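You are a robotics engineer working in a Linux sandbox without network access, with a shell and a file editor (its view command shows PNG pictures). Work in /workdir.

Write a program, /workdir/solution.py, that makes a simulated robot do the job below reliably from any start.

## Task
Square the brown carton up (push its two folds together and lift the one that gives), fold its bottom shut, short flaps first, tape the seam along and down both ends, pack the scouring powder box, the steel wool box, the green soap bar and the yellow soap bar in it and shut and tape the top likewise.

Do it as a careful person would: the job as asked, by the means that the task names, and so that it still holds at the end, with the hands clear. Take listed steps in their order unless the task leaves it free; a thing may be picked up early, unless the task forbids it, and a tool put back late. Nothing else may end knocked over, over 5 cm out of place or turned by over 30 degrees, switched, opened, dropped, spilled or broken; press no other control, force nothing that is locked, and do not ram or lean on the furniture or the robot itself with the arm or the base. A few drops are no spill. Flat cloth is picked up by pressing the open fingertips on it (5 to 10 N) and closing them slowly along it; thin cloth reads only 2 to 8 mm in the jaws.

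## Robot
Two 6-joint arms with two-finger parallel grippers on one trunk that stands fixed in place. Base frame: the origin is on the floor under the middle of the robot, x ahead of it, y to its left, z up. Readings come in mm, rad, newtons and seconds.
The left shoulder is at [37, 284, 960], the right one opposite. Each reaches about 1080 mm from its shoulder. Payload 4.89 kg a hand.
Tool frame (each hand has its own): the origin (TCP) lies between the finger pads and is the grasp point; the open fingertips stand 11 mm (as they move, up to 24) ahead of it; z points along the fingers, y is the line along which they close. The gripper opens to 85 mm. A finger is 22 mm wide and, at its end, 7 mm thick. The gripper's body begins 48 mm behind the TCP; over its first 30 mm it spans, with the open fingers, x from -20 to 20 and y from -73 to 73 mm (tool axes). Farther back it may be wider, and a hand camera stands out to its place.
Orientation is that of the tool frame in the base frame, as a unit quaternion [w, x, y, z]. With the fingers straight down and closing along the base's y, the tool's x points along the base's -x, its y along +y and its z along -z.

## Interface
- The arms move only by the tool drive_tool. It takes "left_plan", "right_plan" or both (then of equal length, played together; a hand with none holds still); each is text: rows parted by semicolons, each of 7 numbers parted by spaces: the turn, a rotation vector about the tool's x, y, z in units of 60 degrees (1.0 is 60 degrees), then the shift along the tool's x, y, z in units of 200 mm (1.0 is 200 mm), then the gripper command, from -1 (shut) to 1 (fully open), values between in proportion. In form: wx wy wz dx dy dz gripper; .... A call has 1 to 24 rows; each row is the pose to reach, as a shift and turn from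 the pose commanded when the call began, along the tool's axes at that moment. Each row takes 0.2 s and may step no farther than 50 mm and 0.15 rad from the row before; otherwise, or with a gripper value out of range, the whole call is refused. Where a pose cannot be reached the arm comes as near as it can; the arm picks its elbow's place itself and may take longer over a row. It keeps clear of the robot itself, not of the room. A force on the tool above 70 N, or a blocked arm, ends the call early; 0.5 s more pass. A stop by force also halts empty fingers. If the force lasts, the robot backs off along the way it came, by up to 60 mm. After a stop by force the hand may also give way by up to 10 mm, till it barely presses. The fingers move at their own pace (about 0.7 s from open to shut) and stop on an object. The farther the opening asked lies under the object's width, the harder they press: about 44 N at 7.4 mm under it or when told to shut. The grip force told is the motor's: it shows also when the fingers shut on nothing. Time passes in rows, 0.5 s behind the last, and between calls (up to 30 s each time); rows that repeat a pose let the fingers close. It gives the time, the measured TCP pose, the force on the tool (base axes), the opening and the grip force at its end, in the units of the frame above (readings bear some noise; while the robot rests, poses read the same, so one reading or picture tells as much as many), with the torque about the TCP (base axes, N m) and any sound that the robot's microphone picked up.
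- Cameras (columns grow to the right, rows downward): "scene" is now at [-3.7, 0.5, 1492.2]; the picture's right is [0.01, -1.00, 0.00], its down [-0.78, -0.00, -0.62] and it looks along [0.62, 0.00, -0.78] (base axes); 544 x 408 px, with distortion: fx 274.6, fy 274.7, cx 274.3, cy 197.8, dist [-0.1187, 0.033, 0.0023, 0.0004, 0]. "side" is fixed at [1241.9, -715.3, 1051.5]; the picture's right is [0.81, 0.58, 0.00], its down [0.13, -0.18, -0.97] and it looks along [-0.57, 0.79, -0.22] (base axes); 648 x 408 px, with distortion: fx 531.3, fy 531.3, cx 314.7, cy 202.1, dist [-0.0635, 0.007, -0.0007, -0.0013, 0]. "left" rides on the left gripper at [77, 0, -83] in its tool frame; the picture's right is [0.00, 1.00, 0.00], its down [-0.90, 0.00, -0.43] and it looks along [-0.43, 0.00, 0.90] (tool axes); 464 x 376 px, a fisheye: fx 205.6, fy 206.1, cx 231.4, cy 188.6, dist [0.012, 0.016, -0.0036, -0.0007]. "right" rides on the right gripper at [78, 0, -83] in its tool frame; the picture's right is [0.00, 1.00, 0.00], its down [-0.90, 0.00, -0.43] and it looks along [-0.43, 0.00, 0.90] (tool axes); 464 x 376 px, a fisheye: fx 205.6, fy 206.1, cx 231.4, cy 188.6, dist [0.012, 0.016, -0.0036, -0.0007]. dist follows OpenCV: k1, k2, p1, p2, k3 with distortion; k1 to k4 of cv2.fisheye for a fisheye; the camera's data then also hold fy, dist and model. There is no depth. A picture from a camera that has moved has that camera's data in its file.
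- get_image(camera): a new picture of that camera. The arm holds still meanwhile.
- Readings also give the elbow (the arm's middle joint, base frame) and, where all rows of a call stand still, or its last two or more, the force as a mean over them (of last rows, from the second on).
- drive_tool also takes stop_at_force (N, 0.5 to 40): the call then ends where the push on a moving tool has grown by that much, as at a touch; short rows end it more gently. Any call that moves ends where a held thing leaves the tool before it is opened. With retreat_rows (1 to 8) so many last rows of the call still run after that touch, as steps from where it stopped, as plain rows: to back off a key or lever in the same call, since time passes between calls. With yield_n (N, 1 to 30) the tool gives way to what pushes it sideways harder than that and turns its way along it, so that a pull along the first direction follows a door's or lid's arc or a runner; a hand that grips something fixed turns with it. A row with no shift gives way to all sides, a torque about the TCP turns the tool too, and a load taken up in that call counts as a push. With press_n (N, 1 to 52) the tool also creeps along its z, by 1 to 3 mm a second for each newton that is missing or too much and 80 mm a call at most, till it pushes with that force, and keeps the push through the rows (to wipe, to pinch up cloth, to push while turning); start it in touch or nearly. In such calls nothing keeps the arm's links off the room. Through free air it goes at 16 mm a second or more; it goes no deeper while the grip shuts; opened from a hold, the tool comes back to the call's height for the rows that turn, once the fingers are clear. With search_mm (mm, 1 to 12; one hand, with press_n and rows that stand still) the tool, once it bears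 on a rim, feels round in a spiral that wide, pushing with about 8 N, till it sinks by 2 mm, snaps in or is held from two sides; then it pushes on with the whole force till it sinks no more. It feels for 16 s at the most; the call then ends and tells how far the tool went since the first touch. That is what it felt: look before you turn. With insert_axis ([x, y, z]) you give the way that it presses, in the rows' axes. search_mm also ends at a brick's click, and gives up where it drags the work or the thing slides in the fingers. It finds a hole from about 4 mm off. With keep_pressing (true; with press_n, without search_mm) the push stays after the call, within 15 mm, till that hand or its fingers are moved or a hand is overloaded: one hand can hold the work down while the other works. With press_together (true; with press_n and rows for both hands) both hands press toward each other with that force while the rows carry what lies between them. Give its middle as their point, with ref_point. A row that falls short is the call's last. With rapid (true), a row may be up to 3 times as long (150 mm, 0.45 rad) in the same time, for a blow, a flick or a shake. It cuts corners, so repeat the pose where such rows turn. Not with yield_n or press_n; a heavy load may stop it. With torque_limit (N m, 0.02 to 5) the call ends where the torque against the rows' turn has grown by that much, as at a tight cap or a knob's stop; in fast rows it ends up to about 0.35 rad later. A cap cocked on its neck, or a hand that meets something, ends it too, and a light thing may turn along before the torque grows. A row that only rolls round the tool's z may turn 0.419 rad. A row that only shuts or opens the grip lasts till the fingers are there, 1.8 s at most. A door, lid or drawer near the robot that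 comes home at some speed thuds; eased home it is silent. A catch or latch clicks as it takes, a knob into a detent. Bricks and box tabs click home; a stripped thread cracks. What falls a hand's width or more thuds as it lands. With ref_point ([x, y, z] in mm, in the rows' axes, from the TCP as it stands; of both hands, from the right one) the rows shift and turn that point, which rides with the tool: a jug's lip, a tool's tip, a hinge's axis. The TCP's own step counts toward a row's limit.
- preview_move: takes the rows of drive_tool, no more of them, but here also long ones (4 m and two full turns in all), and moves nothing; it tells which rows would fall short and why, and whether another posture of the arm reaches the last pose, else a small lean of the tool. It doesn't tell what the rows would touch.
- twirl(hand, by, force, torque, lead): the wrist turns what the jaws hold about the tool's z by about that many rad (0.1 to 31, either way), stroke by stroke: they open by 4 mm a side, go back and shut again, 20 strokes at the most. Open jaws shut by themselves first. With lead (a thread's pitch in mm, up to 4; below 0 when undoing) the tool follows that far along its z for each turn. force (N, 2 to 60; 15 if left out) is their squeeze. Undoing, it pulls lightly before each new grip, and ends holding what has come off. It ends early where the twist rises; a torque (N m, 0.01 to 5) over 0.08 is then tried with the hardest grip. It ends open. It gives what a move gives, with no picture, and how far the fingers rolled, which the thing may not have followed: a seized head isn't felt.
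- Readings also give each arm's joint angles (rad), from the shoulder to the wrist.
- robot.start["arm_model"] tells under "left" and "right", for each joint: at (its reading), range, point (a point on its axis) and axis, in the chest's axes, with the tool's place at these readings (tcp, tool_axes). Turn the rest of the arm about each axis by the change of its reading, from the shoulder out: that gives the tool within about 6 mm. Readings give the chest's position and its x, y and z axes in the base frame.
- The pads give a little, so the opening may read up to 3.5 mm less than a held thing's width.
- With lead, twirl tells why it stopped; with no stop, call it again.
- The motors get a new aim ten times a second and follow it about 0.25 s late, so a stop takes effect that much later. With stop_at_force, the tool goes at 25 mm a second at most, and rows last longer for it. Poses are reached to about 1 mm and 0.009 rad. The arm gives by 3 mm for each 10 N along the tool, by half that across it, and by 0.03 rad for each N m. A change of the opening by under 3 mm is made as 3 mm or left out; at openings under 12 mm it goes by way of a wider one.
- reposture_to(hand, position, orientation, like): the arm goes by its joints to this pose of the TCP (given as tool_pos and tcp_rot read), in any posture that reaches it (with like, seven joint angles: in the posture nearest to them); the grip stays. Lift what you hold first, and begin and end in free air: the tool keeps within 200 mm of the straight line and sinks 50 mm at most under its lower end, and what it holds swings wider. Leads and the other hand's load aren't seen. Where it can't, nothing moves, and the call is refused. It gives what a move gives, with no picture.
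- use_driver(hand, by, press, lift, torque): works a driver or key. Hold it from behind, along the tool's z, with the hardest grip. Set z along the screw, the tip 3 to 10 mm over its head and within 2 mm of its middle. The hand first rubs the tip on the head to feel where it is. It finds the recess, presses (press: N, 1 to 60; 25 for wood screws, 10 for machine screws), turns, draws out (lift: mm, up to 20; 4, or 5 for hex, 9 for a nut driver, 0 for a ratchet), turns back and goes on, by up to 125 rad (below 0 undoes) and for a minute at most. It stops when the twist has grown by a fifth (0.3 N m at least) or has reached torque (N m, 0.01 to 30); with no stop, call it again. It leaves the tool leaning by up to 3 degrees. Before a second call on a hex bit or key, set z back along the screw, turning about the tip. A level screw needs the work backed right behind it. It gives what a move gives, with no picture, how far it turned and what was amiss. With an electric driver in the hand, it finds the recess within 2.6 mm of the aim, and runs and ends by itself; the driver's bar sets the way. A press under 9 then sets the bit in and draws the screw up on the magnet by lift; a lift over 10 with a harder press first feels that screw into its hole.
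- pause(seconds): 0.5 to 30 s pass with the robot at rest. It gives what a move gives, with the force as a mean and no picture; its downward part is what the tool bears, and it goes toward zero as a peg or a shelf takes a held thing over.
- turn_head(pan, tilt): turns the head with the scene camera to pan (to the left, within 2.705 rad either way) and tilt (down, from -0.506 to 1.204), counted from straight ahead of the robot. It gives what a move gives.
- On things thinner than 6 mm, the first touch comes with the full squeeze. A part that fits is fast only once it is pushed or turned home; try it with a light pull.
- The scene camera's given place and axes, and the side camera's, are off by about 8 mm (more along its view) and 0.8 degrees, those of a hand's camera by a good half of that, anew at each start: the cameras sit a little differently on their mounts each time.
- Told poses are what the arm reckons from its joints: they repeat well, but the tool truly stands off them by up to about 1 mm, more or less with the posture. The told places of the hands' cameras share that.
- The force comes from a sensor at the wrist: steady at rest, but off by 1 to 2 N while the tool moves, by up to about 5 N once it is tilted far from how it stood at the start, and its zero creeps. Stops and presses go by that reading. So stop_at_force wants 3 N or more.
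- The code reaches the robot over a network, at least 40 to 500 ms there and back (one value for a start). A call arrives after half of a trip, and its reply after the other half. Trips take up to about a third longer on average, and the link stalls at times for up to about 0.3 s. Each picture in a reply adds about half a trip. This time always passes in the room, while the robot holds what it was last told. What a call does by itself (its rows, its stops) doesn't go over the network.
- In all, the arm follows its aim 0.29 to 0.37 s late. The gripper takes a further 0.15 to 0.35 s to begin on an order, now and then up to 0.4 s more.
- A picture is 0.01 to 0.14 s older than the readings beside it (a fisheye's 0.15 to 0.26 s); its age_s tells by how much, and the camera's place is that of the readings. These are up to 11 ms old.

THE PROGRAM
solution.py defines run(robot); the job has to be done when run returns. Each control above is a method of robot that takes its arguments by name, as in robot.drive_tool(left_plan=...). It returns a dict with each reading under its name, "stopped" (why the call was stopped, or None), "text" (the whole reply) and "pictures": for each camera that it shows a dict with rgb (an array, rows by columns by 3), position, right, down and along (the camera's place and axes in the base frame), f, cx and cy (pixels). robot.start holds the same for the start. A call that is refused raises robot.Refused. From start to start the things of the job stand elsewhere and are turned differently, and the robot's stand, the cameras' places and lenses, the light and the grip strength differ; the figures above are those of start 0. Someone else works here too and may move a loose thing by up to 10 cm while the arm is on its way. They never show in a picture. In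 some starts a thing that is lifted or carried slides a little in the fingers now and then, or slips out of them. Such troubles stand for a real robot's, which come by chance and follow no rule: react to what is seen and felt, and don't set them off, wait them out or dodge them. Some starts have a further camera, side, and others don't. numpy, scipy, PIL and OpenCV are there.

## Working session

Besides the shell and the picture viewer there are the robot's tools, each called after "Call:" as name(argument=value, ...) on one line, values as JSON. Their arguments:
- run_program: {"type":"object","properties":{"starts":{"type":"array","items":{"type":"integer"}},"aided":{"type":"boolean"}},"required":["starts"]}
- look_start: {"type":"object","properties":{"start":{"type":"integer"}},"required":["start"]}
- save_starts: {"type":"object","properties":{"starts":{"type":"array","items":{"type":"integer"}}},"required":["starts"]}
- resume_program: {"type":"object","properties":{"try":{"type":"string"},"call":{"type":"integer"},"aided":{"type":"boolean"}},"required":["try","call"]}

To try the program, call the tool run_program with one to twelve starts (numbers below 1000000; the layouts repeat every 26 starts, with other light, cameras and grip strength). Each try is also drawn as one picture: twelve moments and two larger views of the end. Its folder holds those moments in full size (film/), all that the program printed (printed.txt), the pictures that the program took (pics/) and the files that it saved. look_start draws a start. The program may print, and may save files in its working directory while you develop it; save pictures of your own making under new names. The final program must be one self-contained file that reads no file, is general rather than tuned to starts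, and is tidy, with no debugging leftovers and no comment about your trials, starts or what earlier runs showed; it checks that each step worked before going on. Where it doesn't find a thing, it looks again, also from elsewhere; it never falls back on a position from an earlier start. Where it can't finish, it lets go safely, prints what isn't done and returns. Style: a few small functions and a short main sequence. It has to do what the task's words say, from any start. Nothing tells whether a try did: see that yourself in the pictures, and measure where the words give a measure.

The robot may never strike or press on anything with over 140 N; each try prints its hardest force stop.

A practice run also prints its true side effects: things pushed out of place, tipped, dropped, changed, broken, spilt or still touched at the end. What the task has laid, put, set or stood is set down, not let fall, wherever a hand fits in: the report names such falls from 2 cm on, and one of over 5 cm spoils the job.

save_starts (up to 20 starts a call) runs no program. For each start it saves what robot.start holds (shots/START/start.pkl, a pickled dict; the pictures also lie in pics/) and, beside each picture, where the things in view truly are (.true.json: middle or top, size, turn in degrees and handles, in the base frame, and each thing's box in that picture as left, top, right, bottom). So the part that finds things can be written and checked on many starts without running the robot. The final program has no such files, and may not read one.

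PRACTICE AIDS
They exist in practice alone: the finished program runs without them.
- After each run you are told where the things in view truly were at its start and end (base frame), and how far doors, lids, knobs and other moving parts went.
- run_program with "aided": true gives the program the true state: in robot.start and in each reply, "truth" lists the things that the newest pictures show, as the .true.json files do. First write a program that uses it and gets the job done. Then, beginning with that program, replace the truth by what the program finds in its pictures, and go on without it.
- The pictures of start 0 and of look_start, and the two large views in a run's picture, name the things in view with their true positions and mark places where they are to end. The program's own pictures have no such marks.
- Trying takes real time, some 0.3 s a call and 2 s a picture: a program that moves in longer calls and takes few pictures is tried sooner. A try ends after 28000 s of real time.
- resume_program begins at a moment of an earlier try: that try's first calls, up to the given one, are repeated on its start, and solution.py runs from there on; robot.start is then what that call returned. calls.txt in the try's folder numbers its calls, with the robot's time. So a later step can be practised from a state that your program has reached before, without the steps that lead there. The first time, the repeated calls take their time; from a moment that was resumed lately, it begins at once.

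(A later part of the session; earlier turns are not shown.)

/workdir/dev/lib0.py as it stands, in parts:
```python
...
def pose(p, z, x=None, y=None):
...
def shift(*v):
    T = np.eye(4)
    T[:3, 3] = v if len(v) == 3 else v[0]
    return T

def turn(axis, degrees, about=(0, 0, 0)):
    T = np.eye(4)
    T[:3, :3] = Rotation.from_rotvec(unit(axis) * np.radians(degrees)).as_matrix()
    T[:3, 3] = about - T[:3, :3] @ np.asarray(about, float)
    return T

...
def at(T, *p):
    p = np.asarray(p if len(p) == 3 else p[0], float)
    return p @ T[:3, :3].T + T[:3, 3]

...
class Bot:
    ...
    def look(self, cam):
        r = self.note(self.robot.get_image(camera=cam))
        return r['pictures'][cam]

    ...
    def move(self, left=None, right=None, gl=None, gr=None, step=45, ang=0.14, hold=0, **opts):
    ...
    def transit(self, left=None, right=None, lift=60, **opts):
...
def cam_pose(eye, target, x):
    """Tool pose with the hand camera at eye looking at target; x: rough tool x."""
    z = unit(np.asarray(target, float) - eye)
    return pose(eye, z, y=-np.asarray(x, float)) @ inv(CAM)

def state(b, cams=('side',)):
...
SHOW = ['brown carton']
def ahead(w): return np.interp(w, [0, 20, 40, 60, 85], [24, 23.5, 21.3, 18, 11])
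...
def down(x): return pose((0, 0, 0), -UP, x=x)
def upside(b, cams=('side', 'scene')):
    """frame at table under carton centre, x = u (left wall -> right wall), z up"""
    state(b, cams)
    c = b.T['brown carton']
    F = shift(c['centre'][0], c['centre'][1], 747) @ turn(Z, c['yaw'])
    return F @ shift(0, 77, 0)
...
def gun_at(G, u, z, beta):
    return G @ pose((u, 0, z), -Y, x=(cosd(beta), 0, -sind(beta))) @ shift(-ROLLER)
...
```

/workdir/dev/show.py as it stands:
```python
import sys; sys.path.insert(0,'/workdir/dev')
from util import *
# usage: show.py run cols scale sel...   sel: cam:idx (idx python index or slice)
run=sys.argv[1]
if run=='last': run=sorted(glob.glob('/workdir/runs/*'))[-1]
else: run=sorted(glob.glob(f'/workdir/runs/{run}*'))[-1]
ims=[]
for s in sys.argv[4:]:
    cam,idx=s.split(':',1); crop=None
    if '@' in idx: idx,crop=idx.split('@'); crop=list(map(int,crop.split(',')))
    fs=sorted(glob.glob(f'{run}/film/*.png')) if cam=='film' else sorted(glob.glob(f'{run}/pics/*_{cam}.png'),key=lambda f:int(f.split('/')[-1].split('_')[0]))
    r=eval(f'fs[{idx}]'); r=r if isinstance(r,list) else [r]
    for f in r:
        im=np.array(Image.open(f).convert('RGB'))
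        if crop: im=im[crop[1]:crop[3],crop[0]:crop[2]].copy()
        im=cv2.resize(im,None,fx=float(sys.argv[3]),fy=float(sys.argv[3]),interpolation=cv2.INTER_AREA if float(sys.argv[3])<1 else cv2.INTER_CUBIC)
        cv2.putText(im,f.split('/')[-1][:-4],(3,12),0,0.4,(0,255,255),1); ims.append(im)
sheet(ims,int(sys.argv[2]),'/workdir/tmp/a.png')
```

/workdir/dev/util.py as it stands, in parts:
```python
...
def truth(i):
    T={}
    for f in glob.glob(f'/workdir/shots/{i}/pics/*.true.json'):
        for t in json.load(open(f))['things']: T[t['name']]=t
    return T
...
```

Call:
resume_program(try="030_start10", call=227, aided=true)

```text
start 10: the program ran to its end; ended at 394 s after 37 calls; force stops 0; side effects: carton back bottom is still touched; tape gun is still touched; picture: runs/031_start10/film.png
truly, at the start (base frame, mm): brown carton middle [706.0, -158.0, 749.0], turned -83.0 degrees; scouring powder box middle [884.0, 152.0, 770.0], turned -92.0 degrees; brown carton inside top [662.0, -164.0, 826.0], turned -83.0 degrees; steel wool box middle [882.0, 52.0, 769.0], turned -88.0 degrees; green soap bar middle [760.0, 154.0, 766.0], turned -89.0 degrees; yellow soap bar middle [758.0, 54.0, 766.0], turned -94.0 degrees; brown carton back bottom flap middle [636.0, -318.0, 758.0], turned to 0.0 degrees (shut 90.0, open 0.0); brown carton right bottom flap middle [644.0, -352.0, 752.0], turned to -0.0 degrees (shut 90.0, open 0.0); brown carton back wall middle [724.0, -307.0, 758.0], turned to 178.0 degrees (shut 90.0, open 0.0); brown carton front bottom flap middle [618.0, -169.0, 749.0], turned to 0.0 degrees (shut 90.0, open 0.0); brown carton left bottom flap middle [618.0, -134.0, 755.0], turned to 0.0 degrees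 (shut 90.0, open 0.0); brown carton back top flap middle [813.0, -296.0, 758.0], turned to 0.0 degrees (shut 90.0, open 0.0); brown carton left wall middle [702.0, -123.0, 755.0], turned to 2.0 degrees (shut 90.0, open 0.0); red tape gun middle [817.0, -515.0, 776.0], turned 3.0 degrees; brown carton left top flap middle [786.0, -113.0, 755.0], turned to 0.0 degrees (shut 90.0, open 0.0)
truly, at the end (base frame, mm): brown carton middle [767.0, -222.0, 874.0], turned -14.0 degrees; scouring powder box middle [883.0, 165.0, 770.0], turned -93.0 degrees; brown carton inside top [785.0, -148.0, 918.0], turned -14.0 degrees; steel wool box middle [880.0, 66.0, 769.0], turned -89.0 degrees; green soap bar middle [759.0, 169.0, 766.0], turned -89.0 degrees; yellow soap bar middle [756.0, 69.0, 766.0], turned -94.0 degrees; brown carton back bottom flap middle [797.0, -111.0, 924.0], turned to 90.3 degrees (shut 90.0, open 0.0); red tape gun middle [610.0, -118.0, 1022.0], turned -19.0 degrees; brown carton back wall middle [806.0, -74.0, 874.0], turned to 91.0 degrees (shut 90.0, open 0.0); brown carton left bottom flap middle [715.0, -131.0, 920.0], turned to 90.0 degrees (shut 90.0, open 0.0); brown carton front bottom flap middle [776.0, -185.0, 924.0], turned to 90.3 degrees (shut 90.0, open 0.0); brown carton left wall middle [678.0, -121.0, 874.0], turned to 89.0 degrees (shut 90.0, open 0.0); brown carton right wall middle [895.0, -175.0, 874.0], turned to 89.0 degrees (shut 90.0, open 0.0); brown carton back top flap middle [806.0, -75.0, 785.0], turned to 1.4 degrees (shut 90.0, open 0.0); brown carton left top flap middle [679.0, -122.0, 789.0], turned to 1.2 degrees (shut 90.0, open 0.0); blue tray middle [819.0, 118.0, 754.0], turned -91.0 degrees
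truly, parts that move: brown carton back bottom flap turns from 90 (shut) to 0 (open) degrees: 0 at the start, 0 to 90.3 on the way, 90.3 at the end; brown carton right bottom flap turns from 90 (shut) to 0 (open) degrees: -0 at the start, -0 to 90 on the way, 90 at the end; brown carton back wall turns from 90 (shut) to 0 (open) degrees: 178 at the start, 91 to 178 on the way, 91 at the end; brown carton front bottom flap turns from 90 (shut) to 0 (open) degrees: 0 at the start, 0 to 90.3 on the way, 90.3 at the end; brown carton left bottom flap turns from 90 (shut) to 0 (open) degrees: 0 at the start, 0 to 90 on the way, 90 at the end; brown carton back top flap turns from 90 (shut) to 0 (open) degrees: 0 at the start, 0 to 1.6 on the way, 1.4 at the end; brown carton left wall turns from 90 (shut) to 0 (open) degrees: 2 at the start, 2 to 89 on the way, 89 at the end; brown carton left top flap turns from 90 (shut) to 0 (open) degrees: 0 at the start, 0 to 1.2 on the way, 1.2 at the end
bo=90.3 frto=1.5 lebo=90.0 lewa=87.8 ribo=90.0 riwa=87.8 pe gun [893.0, -185.0, 1082.0] y36.0 t93
t=348.4 n=1 | l p[ 754. -139.  963.] err[-0.2  1.  -6.7] 0.011 F[ 0.6 -0.4 -1.8] w78.8 stopped in row 1 (left hand): the held thing left the tool; the commanded pose is now the measured one 
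t=349.6 n=1 | l p[ 754. -140.  969.] err[0.1 0.1 0.1] 0.002 F[ 0.7  0.1 -1.7] w78.8  
   STATE carton [761.0, -222.0, 874.0] y-14.0 t90 babo=90.3 bawa=92.2 frbo=90.3 frto=1.5 lebo=90.0 leto=1.2 lewa=87.8 ribo=90.0 riwa=87.8 pe gun [893.0, -185.0, 1081.0] y42.0 t93
t=354.3 n=12 | l p[794. -92. 976.] err[-0.5 -0.1 -0.3] 0.004 F[ 2.8  1.9 -1.4] w59.9  
t=356.2 n=4 | l p[794. -92. 946.] err[-0.1 -0.5  6.6] 0.009 F[ 1.4  0.2 12.2] w60.7  
t=358.5 n=6 | r p[ 807. -167. 1127.] err[-1.2 -0.2  6. ] 0.023 F[ 0.4  0.3 10.3] w21.8  {'heard': 'rip'}
t=361.2 n=8 | r p[ 719. -145. 1123.] err[-1.3 -0.1  4.4] 0.026 F[-0.5 -0.1  9.1] w21.8  {'heard': 'rip'}
t=364.0 n=9 | r p[ 617. -120. 1112.] err[-1.5 -0.7  2.6] 0.032 F[ 0.2 -0.3  6. ] w21.8  {'heard': 'snap'}
   STATE carton [761.0, -222.0, 874.0] y-14.0 t90 babo=90.3 bato=0.9 bawa=92.2 frbo=90.3 lebo=90.0 leto=1.2 lewa=87.8 ribo=90.0 riwa=87.8 pe gun [654.0, -129.0, 1084.0] y-15.0 t90
t=370.4 n=20 | r p[ 494.  -88. 1006.] err[-0.7 -0.  -1.8] 0.003 F[-1.7  0.3 -4.3] w21.8  
t=372.2 n=4 | r p[ 502.  -90. 1006.] err[-1.9  0.4 -1.9] 0.013 F[-6.8  2.5 -3.6] w21.8  {'heard': 'rip'}
t=374.1 n=4 | r p[502. -90. 987.] err[-1.9  0.3 -2. ] 0.014 F[-6.3  1.7 -3.5] w21.8  
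t=376.0 n=4 | r p[502. -90. 967.] err[-1.6  0.6 -2.2] 0.014 F[-5.4  2.1 -4.3] w21.8  
   STATE carton [762.0, -222.0, 874.0] y-14.0 t90 babo=90.3 bato=0.9 bawa=92.2 frbo=90.3 lebo=90.0 leto=1.2 lewa=87.8 ribo=90.0 riwa=87.8 pe gun [548.0, -102.0, 967.0] y-15.0 t90
t=378.9 n=3 | r p[519. -94. 994.] err[-0.5  0.2 -1.5] 0.007 F[-2.2  0.3 -4.1] w21.8  
t=381.1 n=3 | r p[ 541. -100. 1018.] err[-0.3  0.1 -1.4] 0.007 F[-1.6  0.4 -4.8] w21.8  
t=384.3 n=3 | r p[ 567. -107. 1036.] err[-0.  -0.2 -1.7] 0.004 F[-2.7  1.  -3.4] w21.8  {'heard': 'snap'}
t=386.7 n=3 | r p[ 595. -112. 1052.] err[-1.1  1.1  0. ] 0.007 F[-7.4  2.2  0.1] w22.6  
t=388.9 n=3 | r p[ 624. -120. 1064.] err[-2.7  1.4  3.4] 0.024 F[-11.8   3.4   8.1] w22.9  
t=391.7 n=5 | r p[ 581. -110. 1058.] err[ 0.2 -0.2 -2.3] 0.011 F[-1.2 -0.1 -3.9] w22.6  
   STATE carton [767.0, -222.0, 874.0] y-14.0 t90 babo=90.3 bato=1.4 bawa=91.0 frbo=90.3 lebo=90.0 leto=1.2 lewa=89.0 ribo=90.0 riwa=89.0 pe gun [610.0, -118.0, 1022.0] y-19.0 t89
```

```bash
cd /workdir && head -8 runs/031_start10/printed.txt | cut -c1-200; python3 dev/show.py last 4 2 side:1:@250,50,470,260
```

```text
   STATE carton [762.0, -222.0, 874.0] y-14.0 t90 babo=90.3 bato=0.9 bawa=92.2 frbo=90.3 frto=1.5 lebo=90.0 lewa=87.8 ribo=90.0 riwa=87.8
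t=342.1 n=8 | r p[ 902. -189. 1126.] err[-0.7  0.8  6.7] 0.010 F[0.8 0.3 9.9] w21.8  {'heard': 'rip'}
t=343.8 n=3 | r p[ 889. -187. 1126.] err[-0.6 -0.   6.5] 0.008 F[ 0.5 -0.2  8.4] w21.8  {'heard': 'rip'}
t=345.4 n=3 | r p[ 874. -183. 1126.] err[-0.4  0.4  6.5] 0.008 F[ 0.5 -0.4  8.3] w21.8  
   STATE carton [761.0, -222.0, 874.0] y-14.0 t90 babo=90.3 bato=0.9 bawa=92.2 frbo=90.3 frto=1.5 lebo=90.0 lewa=87.8 ribo=90.0 riwa=87.8 pe gun [893.0, -185.0, 1082.0] y36.0 t93
t=348.4 n=1 | l p[ 754. -139.  963.] err[-0.2  1.  -6.7] 0.011 F[ 0.6 -0.4 -1.8] w78.8 stopped in row 1 (left hand): the held thing left the tool; the commanded pose is now the measured one 
t=349.6 n=1 | l p[ 754. -140.  969.] err[0.1 0.1 0.1] 0.002 F[ 0.7  0.1 -1.7] w78.8  
   STATE carton [761.0, -222.0, 874.0] y-14.0 t90 babo=90.3 bawa=92.2 frbo=90.3 frto=1.5 lebo=90.0 leto=1.2 lewa=87.8 ribo=90.0 riwa=87.8 pe gun [893.0, -185.0, 1081.0] y42.0 t93
```

View /workdir/tmp/a.png

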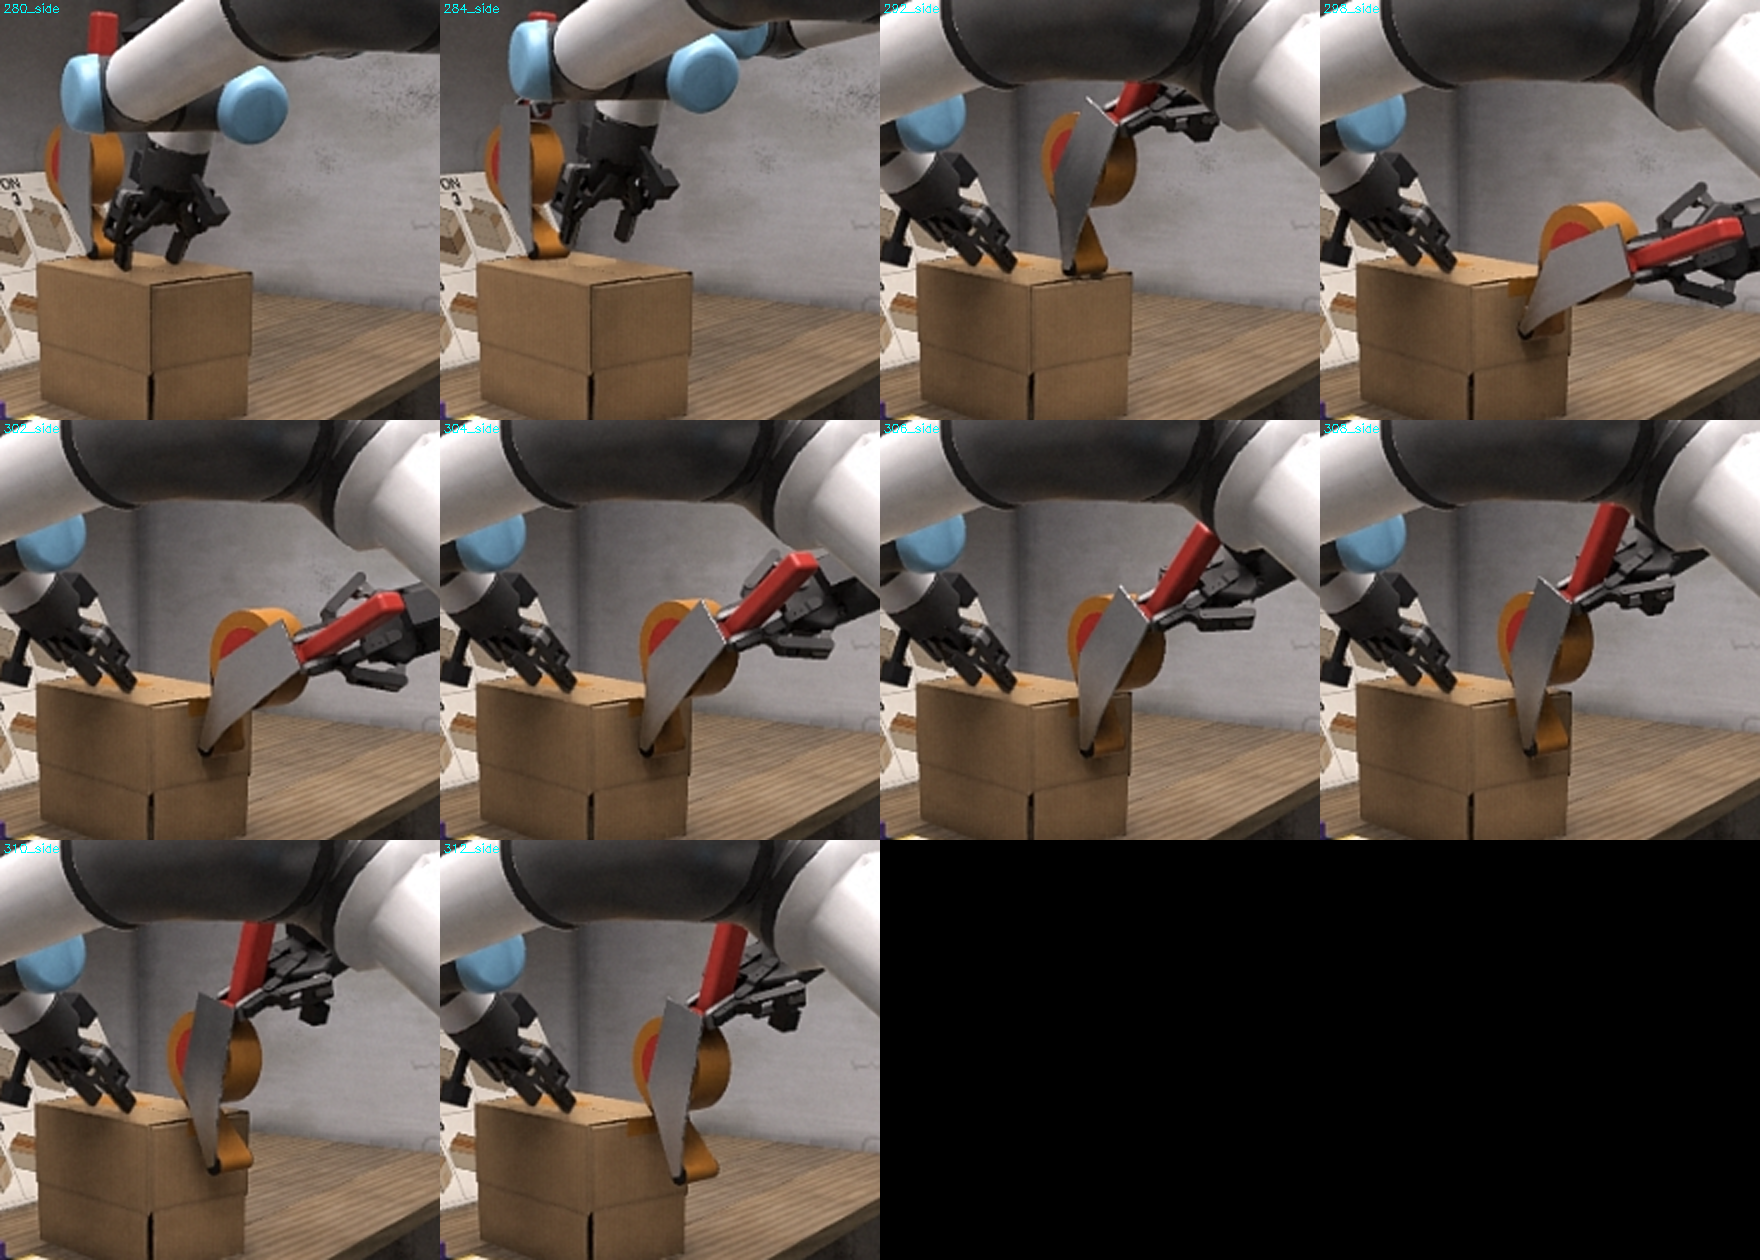

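```bash
cd /workdir && cat > dev/e14.py <<'EOF'
def run(robot):
    b = Bot(robot)
    G = upside(b, ('side',))
    b.move(right=shift(-30,-250,50) @ b.aim['right'], left=shift(0,0,80) @ b.aim['left'])
    b.transit(left=G @ cam_pose(np.array([-200, 0, 330.]), (-60, 0, 150), -X), lift=20)
    b.look('left')
    b.transit(left=G @ cam_pose(np.array([-40, 0, 340.]), (50, 0, 179), -X), lift=0)
    b.look('left'); b.look('side'); b.look('scene')
    print({k: v for k, v in b.T.items() if 'carton' not in k})
EOF
cat dev/lib0.py dev/e14.py > solution.py; tail -1 runs/031_start10/calls.txt
```

```text
264 393.2 s get_image
```

Call:
resume_program(try="031_start10", call=264, aided=true)

```text
start 10: the program crashed; ended at 402 s after 4 calls; force stops 0; side effects: tape gun is still touched; picture: runs/032_start10/film.png
truly, at the start (base frame, mm): brown carton middle [706.0, -158.0, 749.0], turned -83.0 degrees; scouring powder box middle [884.0, 152.0, 770.0], turned -92.0 degrees; brown carton inside top [662.0, -164.0, 826.0], turned -83.0 degrees; steel wool box middle [882.0, 52.0, 769.0], turned -88.0 degrees; green soap bar middle [760.0, 154.0, 766.0], turned -89.0 degrees; yellow soap bar middle [758.0, 54.0, 766.0], turned -94.0 degrees; brown carton back bottom flap middle [636.0, -318.0, 758.0], turned to 0.0 degrees (shut 90.0, open 0.0); brown carton right bottom flap middle [644.0, -352.0, 752.0], turned to -0.0 degrees (shut 90.0, open 0.0); brown carton back wall middle [724.0, -307.0, 758.0], turned to 178.0 degrees (shut 90.0, open 0.0); brown carton front bottom flap middle [618.0, -169.0, 749.0], turned to 0.0 degrees (shut 90.0, open 0.0); brown carton left bottom flap middle [618.0, -134.0, 755.0], turned to 0.0 degrees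 (shut 90.0, open 0.0); brown carton back top flap middle [813.0, -296.0, 758.0], turned to 0.0 degrees (shut 90.0, open 0.0); brown carton left wall middle [702.0, -123.0, 755.0], turned to 2.0 degrees (shut 90.0, open 0.0); red tape gun middle [817.0, -515.0, 776.0], turned 3.0 degrees; brown carton left top flap middle [786.0, -113.0, 755.0], turned to 0.0 degrees (shut 90.0, open 0.0)
truly, at the end (base frame, mm): brown carton middle [767.0, -222.0, 874.0], turned -14.0 degrees; scouring powder box middle [883.0, 165.0, 770.0], turned -93.0 degrees; brown carton inside top [785.0, -148.0, 918.0], turned -14.0 degrees; steel wool box middle [880.0, 66.0, 769.0], turned -89.0 degrees; green soap bar middle [759.0, 169.0, 766.0], turned -89.0 degrees; yellow soap bar middle [756.0, 69.0, 766.0], turned -94.0 degrees; red tape gun middle [583.0, -366.0, 1073.0], turned -10.0 degrees; brown carton left bottom flap middle [715.0, -131.0, 920.0], turned to 90.0 degrees (shut 90.0, open 0.0); brown carton left wall middle [678.0, -121.0, 874.0], turned to 89.0 degrees (shut 90.0, open 0.0); brown carton front bottom flap middle [776.0, -185.0, 924.0], turned to 90.3 degrees (shut 90.0, open 0.0); brown carton back bottom flap middle [797.0, -111.0, 924.0], turned to 90.3 degrees (shut 90.0, open 0.0); brown carton back wall middle [806.0, -74.0, 874.0], turned to 91.0 degrees (shut 90.0, open 0.0); brown carton left top flap middle [679.0, -121.0, 789.0], turned to 1.2 degrees (shut 90.0, open 0.0); brown carton front top flap middle [767.0, -222.0, 785.0], turned to 0.9 degrees (shut 90.0, open 0.0); brown carton back top flap middle [806.0, -75.0, 785.0], turned to 1.4 degrees (shut 90.0, open 0.0); blue tray middle [819.0, 118.0, 754.0], turned -91.0 degrees
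truly, parts that move: brown carton back bottom flap turns from 90 (shut) to 0 (open) degrees: 0 at the start, 0 to 90.3 on the way, 90.3 at the end; brown carton right bottom flap turns from 90 (shut) to 0 (open) degrees: -0 at the start, -0 to 90 on the way, 90 at the end; brown carton back wall turns from 90 (shut) to 0 (open) degrees: 178 at the start, 91 to 178 on the way, 91 at the end; brown carton front bottom flap turns from 90 (shut) to 0 (open) degrees: 0 at the start, 0 to 90.3 on the way, 90.3 at the end; brown carton left bottom flap turns from 90 (shut) to 0 (open) degrees: 0 at the start, 0 to 90 on the way, 90 at the end; brown carton back top flap turns from 90 (shut) to 0 (open) degrees: 0 at the start, 0 to 1.4 on the way, 1.4 at the end; brown carton left wall turns from 90 (shut) to 0 (open) degrees: 2 at the start, 2 to 89 on the way, 89 at the end; brown carton left top flap turns from 90 (shut) to 0 (open) degrees: 0 at the start, 0 to 1.2 on the way, 1.2 at the end
   STATE carton [767.0, -222.0, 874.0] y-14.0 t90 babo=90.3 bato=1.4 bawa=91.0 frbo=90.3 lebo=90.0 leto=1.2 lewa=89.0 ribo=90.0 riwa=89.0
t=396.4 n=6 | l p[ 795.  -92. 1019.] err[ 0.  -0.1 -7.1] 0.007 F[ 2.9  1.2 -1.6] w59.9 | r p[ 552. -360. 1109.] err[1.1 0.4 1.4] 0.009 F[-0.9  0.1 -3.6] w21.8  
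t=401.4 n=20 | l p[ 682. -122. 1005.] err[-0.  -0.1 -7.3] 0.009 F[ 0.8 -0.3 -0.1] w59.9  
Traceback (most recent call last):
  File "solution.py", line 207, in run
    b.transit(left=G @ cam_pose(np.array([-40, 0, 340.]), (50, 0, 179), -X), lift=0)
    ~~~~~~~~~^^^^^^^^^^^^^^^^^^^^^^^^^^^^^^^^^^^^^^^^^^^^^^^^^^^^^^^^^^^^^^^^^^^^^^^
  File "solution.py", line 164, in transit
    assert qa is not None and qb is not None, 'unreachable'
           ^^^^^^^^^^^^^^^^^^^^^^^^^^^^^^^^^
AssertionError: unreachable
```

```bash
cd /workdir && python3 dev/show.py last 2 2 left:-2:
```

```text
(no output)
```

View /workdir/tmp/a.png

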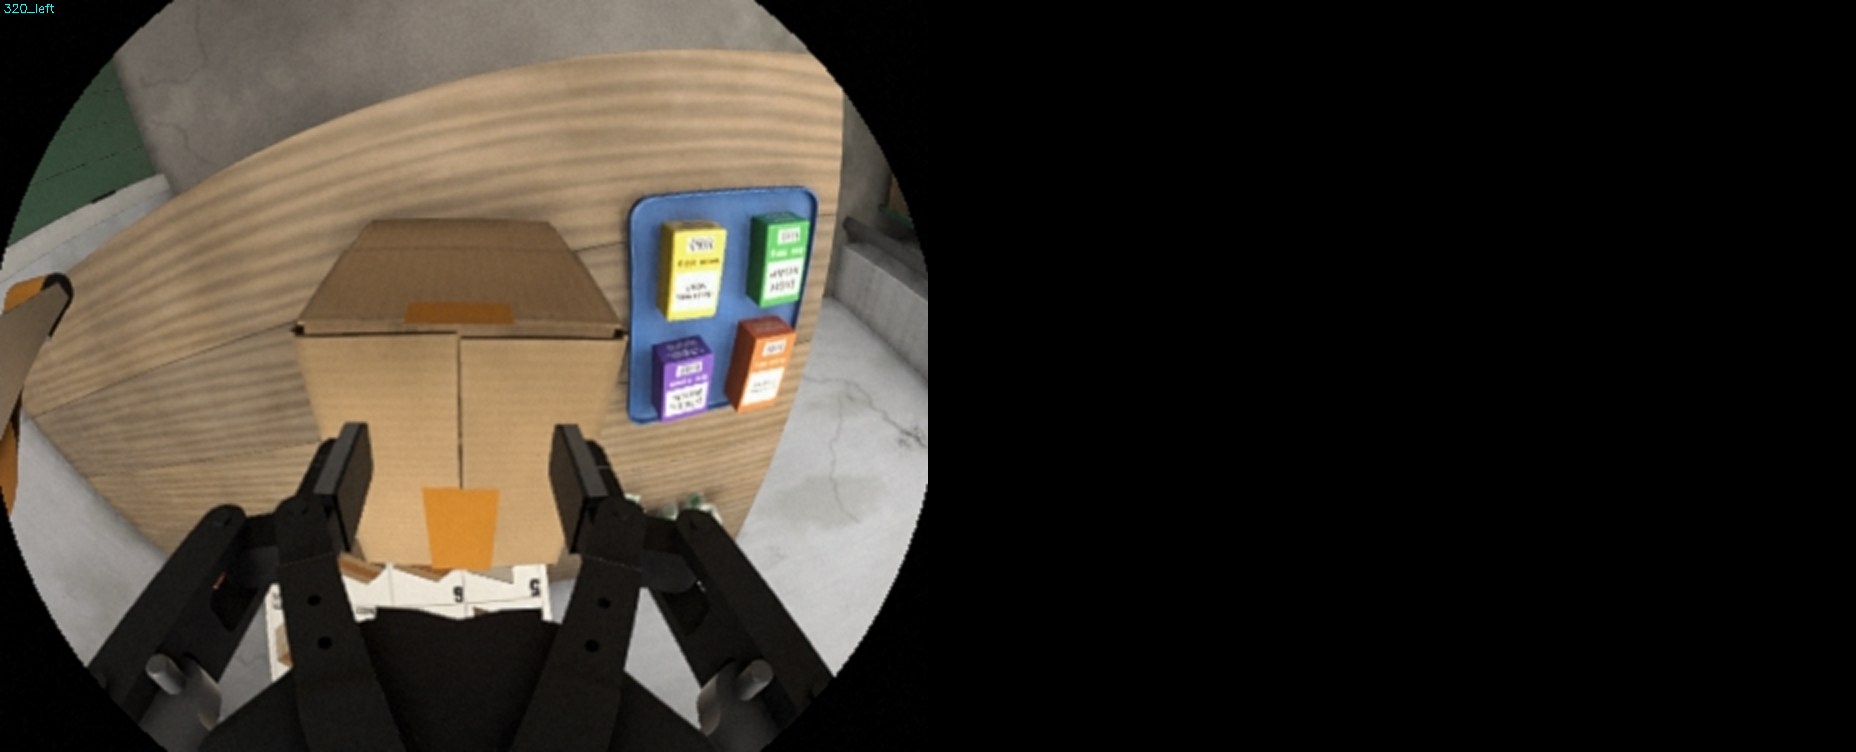

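```bash
cd /workdir
cat > dev/e13.py <<'EOF'
def run(robot):
    b = Bot(robot)
    b.grip['left'] = 80
    G = upside(b, ('side',))
    SHOW[:] = ['red tape gun']
    GR = shift(-42, -19, 0) @ turn(Y, -34) @ down(X)
    def gun(u, z, be): return gun_at(G, u, z, be) @ GR
    b.move(left=shift(0,0,-11) @ b.aim['left'], right=gun(140, 110, 95), hold=1)
    b.move(right=gun(124, 110, 95), step=4, hold=2)
    for z in (120, 130, 140, 150, 160, 170): b.move(right=gun(124, z, 95), step=10)
    state(b)
    b.move(right=[gun(126, 180, 95), gun(126, 192, 95), gun(118, 198, 95), gun(108, 198, 92), gun(104, 190, 90)], step=8, hold=1)
    for u in (90, 75, 60): b.move(right=gun(u, 190, 90), step=8)
    state(b, ('side', 'left'))
    side = G @ shift(0, 52, 179) @ turn(X, -45) @ down(Y) @ shift(-11, 0, -ahead(60))
    b.move(left=[b.aim['left'] @ shift(0, 0, -40), shift(0,0,30) @ side], gl=60)
    b.move(left=shift(0,0,-8) @ side, step=15, hold=1)
    for u in (20, -20, -60, -104): b.move(right=gun(u, 190, np.interp(u, [-104, 60], [50, 90])), step=15)
    state(b)
    b.move(right=[gun(-112, 192, 50), gun(-125, 192, 40), gun(-132, 180, 30), gun(-128, 168, 25)], step=20)
    b.move(right=gun(-122, 168, 25), step=4, hold=1)
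    for z in (155, 140, 125, 110): b.move(right=gun(-122, z, 25), step=8)
    state(b, ('side', 'left'))
    for be in (35, 42, 48, 54): b.move(right=gun(-125, 110, be))
    b.move(right=gun(-170, 130, 54), step=15, hold=1)
    b.move(right=shift(-30,-250,50) @ b.aim['right'], left=shift(0,0,80) @ b.aim['left'])
    b.transit(left=G @ cam_pose(np.array([-200, 0, 330.]), (-60, 0, 150), -X), lift=20)
    state(b, ('side', 'left'))
EOF
cat dev/lib0.py dev/e13.py > solution.py
```

```text
(no output)
```

Call:
resume_program(try="027_start10", call=196, aided=true)

```text
start 10: the program ran to its end; ended at 374 s after 42 calls; force stops 0; side effects: tape gun is still touched; picture: runs/033_start10/film.png
truly, at the start (base frame, mm): brown carton middle [706.0, -158.0, 749.0], turned -83.0 degrees; scouring powder box middle [884.0, 152.0, 770.0], turned -92.0 degrees; brown carton inside top [662.0, -164.0, 826.0], turned -83.0 degrees; steel wool box middle [882.0, 52.0, 769.0], turned -88.0 degrees; green soap bar middle [760.0, 154.0, 766.0], turned -89.0 degrees; yellow soap bar middle [758.0, 54.0, 766.0], turned -94.0 degrees; brown carton back bottom flap middle [636.0, -318.0, 758.0], turned to 0.0 degrees (shut 90.0, open 0.0); brown carton right bottom flap middle [644.0, -352.0, 752.0], turned to -0.0 degrees (shut 90.0, open 0.0); brown carton back wall middle [724.0, -307.0, 758.0], turned to 178.0 degrees (shut 90.0, open 0.0); brown carton front bottom flap middle [618.0, -169.0, 749.0], turned to 0.0 degrees (shut 90.0, open 0.0); brown carton left bottom flap middle [618.0, -134.0, 755.0], turned to 0.0 degrees (shut 90.0, open 0.0); brown carton back top flap middle [813.0, -296.0, 758.0], turned to 0.0 degrees (shut 90.0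, open 0.0); brown carton left wall middle [702.0, -123.0, 755.0], turned to 2.0 degrees (shut 90.0, open 0.0); red tape gun middle [817.0, -515.0, 776.0], turned 3.0 degrees; brown carton left top flap middle [786.0, -113.0, 755.0], turned to 0.0 degrees (shut 90.0, open 0.0)
truly, at the end (base frame, mm): brown carton middle [765.0, -221.0, 874.0], turned -13.0 degrees; scouring powder box middle [883.0, 165.0, 770.0], turned -93.0 degrees; brown carton inside top [783.0, -147.0, 918.0], turned -13.0 degrees; steel wool box middle [880.0, 66.0, 769.0], turned -89.0 degrees; green soap bar middle [759.0, 169.0, 766.0], turned -89.0 degrees; yellow soap bar middle [756.0, 69.0, 766.0], turned -94.0 degrees; red tape gun middle [544.0, -346.0, 1067.0], turned -16.0 degrees; brown carton left bottom flap middle [714.0, -131.0, 920.0], turned to 90.0 degrees (shut 90.0, open 0.0); brown carton left wall middle [677.0, -121.0, 874.0], turned to 87.8 degrees (shut 90.0, open 0.0); brown carton front bottom flap middle [774.0, -184.0, 924.0], turned to 90.2 degrees (shut 90.0, open 0.0); brown carton back bottom flap middle [797.0, -110.0, 924.0], turned to 90.3 degrees (shut 90.0, open 0.0); brown carton back wall middle [806.0, -73.0, 874.0], turned to 92.2 degrees (shut 90.0, open 0.0); brown carton left top flap middle [678.0, -121.0, 789.0], turned to 1.2 degrees (shut 90.0, open 0.0); brown carton front top flap middle [765.0, -221.0, 785.0], turned to 0.5 degrees (shut 90.0, open 0.0); brown carton back top flap middle [806.0, -74.0, 785.0], turned to 1.6 degrees (shut 90.0, open 0.0); blue tray middle [819.0, 118.0, 754.0], turned -91.0 degrees
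truly, parts that move: brown carton back bottom flap turns from 90 (shut) to 0 (open) degrees: 0 at the start, 0 to 90.3 on the way, 90.3 at the end; brown carton right bottom flap turns from 90 (shut) to 0 (open) degrees: -0 at the start, -0 to 90 on the way, 90 at the end; brown carton back wall turns from 90 (shut) to 0 (open) degrees: 178 at the start, 92.2 to 178 on the way, 92.2 at the end; brown carton front bottom flap turns from 90 (shut) to 0 (open) degrees: 0 at the start, 0 to 90.3 on the way, 90.2 at the end; brown carton left bottom flap turns from 90 (shut) to 0 (open) degrees: 0 at the start, 0 to 90 on the way, 90 at the end; brown carton back top flap turns from 90 (shut) to 0 (open) degrees: 0 at the start, 0 to 1.7 on the way, 1.6 at the end; brown carton left wall turns from 90 (shut) to 0 (open) degrees: 2 at the start, 2 to 87.8 on the way, 87.8 at the end; brown carton left top flap turns from 90 (shut) to 0 (open) degrees: 0 at the start, 0 to 1.2 on the way, 1.2 at the end
3 -0.8] w59.9  
t=336.0 n=4 | l p[794. -91. 946.] err[-0.1 -0.3  7.6] 0.009 F[ 1.1  0.3 13.3] w60.7  
t=338.1 n=5 | r p[ 799. -151. 1127.] err[-0.8 -0.2  4.1] 0.018 F[ 0.9 -0.6  7.5] w21.8  {'heard': 'rip'}
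t=340.2 n=5 | r p[ 730. -135. 1124.] err[-1.1 -0.8  3.4] 0.024 F[ 0.1 -0.6  6.2] w21.8  {'heard': 'rip'}
t=342.2 n=5 | r p[ 661. -117. 1115.] err[-1.  -0.5  2.4] 0.026 F[-0.2 -0.3  3. ] w21.8  {'heard': 'rip, rip'}
t=344.5 n=6 | r p[ 588.  -99. 1099.] err[-1.2 -0.4  1. ] 0.026 F[-0.2  0.1  2.4] w21.8  {'heard': 'rip'}
   STATE babo=90.3 bato=1.6 bawa=92.3 frbo=90.2 lebo=90.0 leto=1.2 lewa=87.7 ribo=90.0 riwa=87.7 pe gun [629.0, -110.0, 1077.0] y-15.0 t90
t=348.3 n=9 | r p[ 508.  -78. 1019.] err[-0.1 -0.2 -2. ] 0.005 F[-1.6  0.7 -4.3] w21.8  
t=349.9 n=3 | r p[ 512.  -80. 1019.] err[-1.7  0.3 -1.7] 0.010 F[-5.3  1.6 -3.9] w21.8  {'heard': 'rip'}
t=351.4 n=2 | r p[ 512.  -80. 1007.] err[-1.4  0.2 -1.1] 0.010 F[-5.6  1.6 -3.3] w21.8  {'heard': 'rip'}
t=353.0 n=2 | r p[513. -80. 992.] err[-1.1  0.1 -1.2] 0.011 F[-5.6  1.9 -3.7] w21.8  {'heard': 'rip'}
t=354.5 n=2 | r p[513. -80. 976.] err[-1.2 -0.1 -1.6] 0.010 F[-6.   1.6 -3.9] w21.8  
t=355.9 n=2 | r p[513. -79. 961.] err[-0.7  0.6 -1.8] 0.010 F[-5.9  1.5 -3.9] w21.8  
   STATE babo=90.3 bato=1.6 bawa=92.2 frbo=90.2 lebo=90.0 leto=1.2 lewa=87.8 ribo=90.0 riwa=87.8 pe gun [560.0, -92.0, 957.0] y-15.0 t90
t=358.7 n=2 | r p[531. -84. 987.] err[ 0.2 -0.2 -1.5] 0.004 F[-1.3  0.7 -4.3] w21.8  
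t=360.0 n=1 | r p[ 547.  -89. 1002.] err[-0.2 -0.8 -1.6] 0.005 F[-1.2  1.2 -4.4] w21.8  
t=361.2 n=1 | r p[ 562.  -92. 1014.] err[-0.7 -0.5 -0.9] 0.004 F[-4.   1.5 -3.5] w21.8  
t=362.5 n=1 | r p[ 576.  -95. 1024.] err[-3.   0.9  0.4] 0.014 F[-10.7   2.6  -0.4] w22.6  
t=364.5 n=5 | r p[ 536.  -86. 1042.] err[-0.1 -0.8 -2. ] 0.006 F[-0.5  0.3 -4.1] w22.6  
t=366.2 n=6 | l p[794. -92. 978.] err[ -0.3  -0.5 -40.2] 0.003 F[ 2.6  1.3 -1.3] w59.9 | r p[ 521. -212. 1067.] err[ 15.1 123.1 -26.8] 0.006 F[-1.   0.3 -4.2] w21.8 stopped in row 4 (left hand): the held thing left the tool; the commanded pose is now the measured one {'heard': 'snap'}
t=367.9 n=3 | l p[ 794.  -91. 1018.] err[-0.2  0.  -0. ] 0.003 F[ 3.   1.6 -1.3] w59.9 | r p[ 506. -335. 1094.] err[ 0.  -0.2 -0.3] 0.004 F[-1.   0.4 -4. ] w21.8  
t=373.0 n=20 | l p[ 677. -120. 1013.] err[-0.2  0.2  0.6] 0.006 F[ 1.  -0.1 -0.9] w59.9  
   STATE babo=90.3 bawa=92.2 frbo=90.2 frto=0.5 lebo=90.0 leto=1.2 lewa=87.8 ribo=90.0 riwa=87.8 pe gun [544.0, -346.0, 1067.0] y-16.0 t89
```

```bash
cd /workdir && head -14 runs/033_start10/printed.txt | cut -c1-200; python3 dev/show.py last 2 1.5 left:-1 side:-1
```

```text
   STATE carton [762.0, -221.0, 874.0] y-14.0 t90 babo=85.6 bato=1.6 bawa=92.3 frbo=84.5 frto=0.9 lebo=89.5 lewa=87.7 ribo=89.6 riwa=87.7
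t=308.7 n=4 | l p[ 767. -143.  938.] err[0.3 0.1 6.1] 0.005 F[ 2.   0.1 19.6] w84.4 | r p[ 962. -192. 1038.] err[-0.3 -0.7  0.5] 0.005 F[-1.  0. -3.] w21.8  
t=311.0 n=6 | r p[ 948. -189. 1038.] err[ 0.7 -1.1  1. ] 0.028 F[ 2.9 -0.9 -3.5] w21.8  
t=312.2 n=1 | r p[ 948. -189. 1047.] err[ 0.6 -0.9  0.2] 0.027 F[ 2.7 -1.1 -4.1] w21.8  
t=313.5 n=1 | r p[ 948. -189. 1057.] err[ 0.7 -1.3 -0.1] 0.026 F[ 2.  -1.3 -4.4] w21.8  
t=314.8 n=1 | r p[ 948. -188. 1068.] err[ 0.6 -0.8  0.4] 0.025 F[ 2.2 -1.2 -3.9] w21.8  
t=316.1 n=1 | r p[ 947. -189. 1077.] err[ 0.5 -1.6  0.2] 0.025 F[ 2.4 -1.5 -4. ] w21.8  
t=317.4 n=1 | r p[ 948. -189. 1087.] err[ 0.6 -0.9 -0.2] 0.025 F[ 2.4 -0.9 -4.5] w21.8  
t=318.6 n=1 | r p[ 947. -188. 1098.] err[ 0.5 -0.7  0.6] 0.025 F[ 2.5 -1.7 -3.7] w21.8  
   STATE babo=90.3 bato=1.0 bawa=92.3 frbo=90.3 frto=1.5 lebo=90.0 lewa=87.7 ribo=90.0 riwa=87.7 pe gun [961.0, -193.0, 1052.0] y168.0 t90
t=322.8 n=12 | r p[ 911. -179. 1124.] err[-0.9 -0.1  4. ] 0.006 F[ 0.8 -0.3  3.9] w21.8  {'heard': 'rip'}
t=324.4 n=2 | r p[ 898. -176. 1124.] err[-0.9 -0.2  3.9] 0.005 F[ 0.7 -0.5  4.7] w21.8  {'heard': 'rip'}
t=325.9 n=2 | r p[ 883. -172. 1124.] err[-1.2 -0.2  4. ] 0.007 F[ 0.2 -0.2  3.6] w21.8  
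t=327.5 n=2 | r p[ 868. -169. 1124.] err[-1.  -0.5  4. ] 0.007 F[ 0.6 -0.3  3.8] w21.8  {'heard': 'rip'}
```

View /workdir/tmp/a.png

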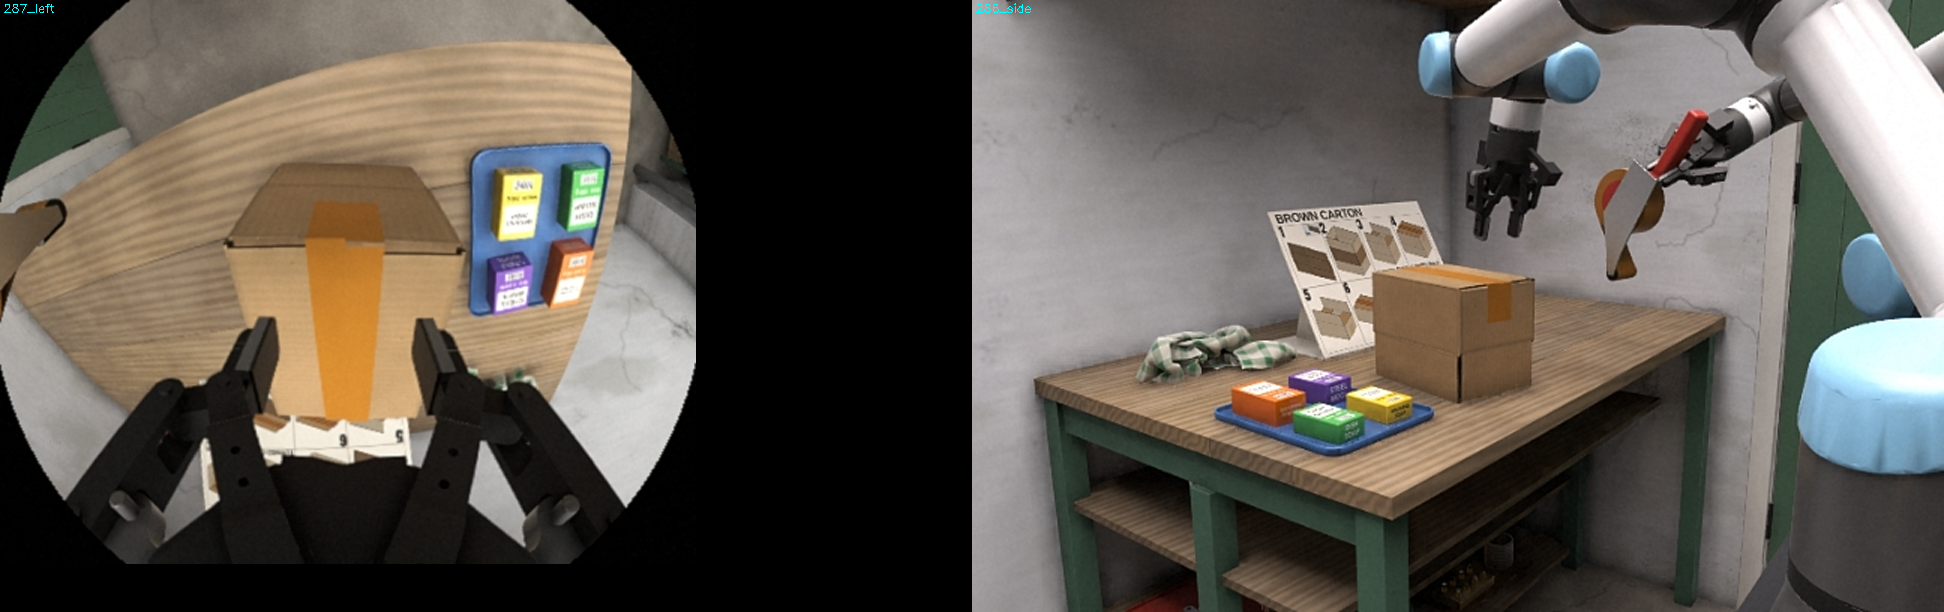

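```bash
cd /workdir
cat > tmp/t.py <<'EOF'
import sys; sys.path.insert(0,'dev')
from util import *
exec(open('dev/lib0.py').read())
for i in range(26):
    T=truth(i); g=T.get('red tape gun'); t=T.get('blue tray'); c=T.get('brown carton')
    s='%2d '%i
    s+='tray %s %s '%(t['centre'],t['yaw']) if t else 'tray - '
    if c: s+='carton %s %s '%(c['centre'][:2],c['yaw'])
    if g:
        G=shift(g['centre'])@turn(Z,g['yaw'])
        d=lambda p,y: int(np.hypot(*(at(G,p)[:2]-(60,y))))
        s+='gun %s %s R %d %d L %d %d'%(g['centre'][:2],g['yaw'],d((-42,-19,0),-420),d((-140,-19,0),-420),d((-42,-19,0),420),d((140,-50,0),420))
    print(s)
EOF
python3 tmp/t.py
```

```text
 0 tray [429.0, 59.0, 744.0] -11.0 carton [721.0, -1.0] -21.0 
 1 tray [667.0, 74.0, 740.0] -47.0 carton [791.0, -155.0] -42.0 
 2 tray [440.0, 30.0, 743.0] -1.0 carton [691.0, 37.0] 2.0 
 3 tray [593.0, 70.0, 738.0] -45.0 carton [759.0, -161.0] -49.0 
 4 tray [447.0, -20.0, 745.0] -10.0 carton [738.0, -69.0] -30.0 
 5 tray [419.0, 49.0, 751.0] -2.0 carton [687.0, 32.0] -10.0 
 6 tray [470.0, 44.0, 748.0] -3.0 carton [711.0, -17.0] -1.0 
 7 tray [420.0, 29.0, 755.0] -2.0 
 8 tray [407.0, 146.0, 743.0] 3.0 carton [707.0, 99.0] -9.0 
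 9 tray - carton [837.0, -180.0] -119.0 
10 tray - carton [706.0, -158.0] -83.0 gun [817.0, -515.0] 3.0 R 725 629 L 1194 1328
11 tray [456.0, 116.0, 745.0] -4.0 
12 tray [407.0, 147.0, 750.0] 5.0 carton [681.0, 145.0] -10.0 
13 tray [410.0, 53.0, 742.0] 9.0 carton [686.0, 32.0] 19.0 
14 tray [394.0, -28.0, 749.0] 3.0 carton [665.0, -32.0] 28.0 
15 tray [426.0, 154.0, 751.0] -1.0 carton [702.0, 122.0] -15.0 
16 tray [543.0, 79.0, 737.0] -33.0 carton [688.0, -138.0] -36.0 
17 tray [426.0, 64.0, 752.0] -4.0 carton [682.0, 72.0] -6.0 
18 tray - carton [850.0, -166.0] -116.0 gun [884.0, -501.0] 9.0 R 792 699 L 1229 1356
19 tray [840.0, 141.0, 744.0] -90.0 carton [803.0, -157.0] -67.0 
20 tray [876.0, 102.0, 754.0] -93.0 carton [826.0, -190.0] -65.0 
21 tray [432.0, -27.0, 738.0] -11.0 
22 tray [571.0, 89.0, 753.0] -48.0 carton [747.0, -137.0] -28.0 
23 tray [398.0, 35.0, 744.0] 7.0 
24 tray [591.0, 68.0, 749.0] -37.0 carton [781.0, -89.0] -54.0 
25 tray [868.0, 89.0, 750.0] -83.0 gun [942.0, -551.0] 7.0 R 856 763 L 1303 1435
```

```bash
cd /workdir && cat > dev/e15.py <<'EOF'
def run(robot):
    b = Bot(robot)
    L = pose((430, 380, 1060), (0.5, -0.25, -0.8), x=-X)
    R = pose((430, -480, 1060), (0.5, 0.25, -0.8), x=-X)
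    b.transit(left=L, right=R, lift=0)
    robot.turn_head(pan=0.0, tilt=0.85)
    for c in ('scene', 'left', 'right'): b.look(c)
    b.transit(right=pose((760, -330, 1000), (0.8, 0.3 if b.T.get('blue tray', {'centre': [400]})['centre'][0] < 500 else -0.3, -0.6), x=-X), lift=0)
    b.look('right')
    print([(n, t['centre'], t.get('yaw')) for n, t in b.T.items() if 'gun' in n or 'tray' in n or 'leaf' in n or 'sheet' in n])
EOF
cat dev/lib0.py dev/e15.py > solution.py
```

```text
(no output)
```

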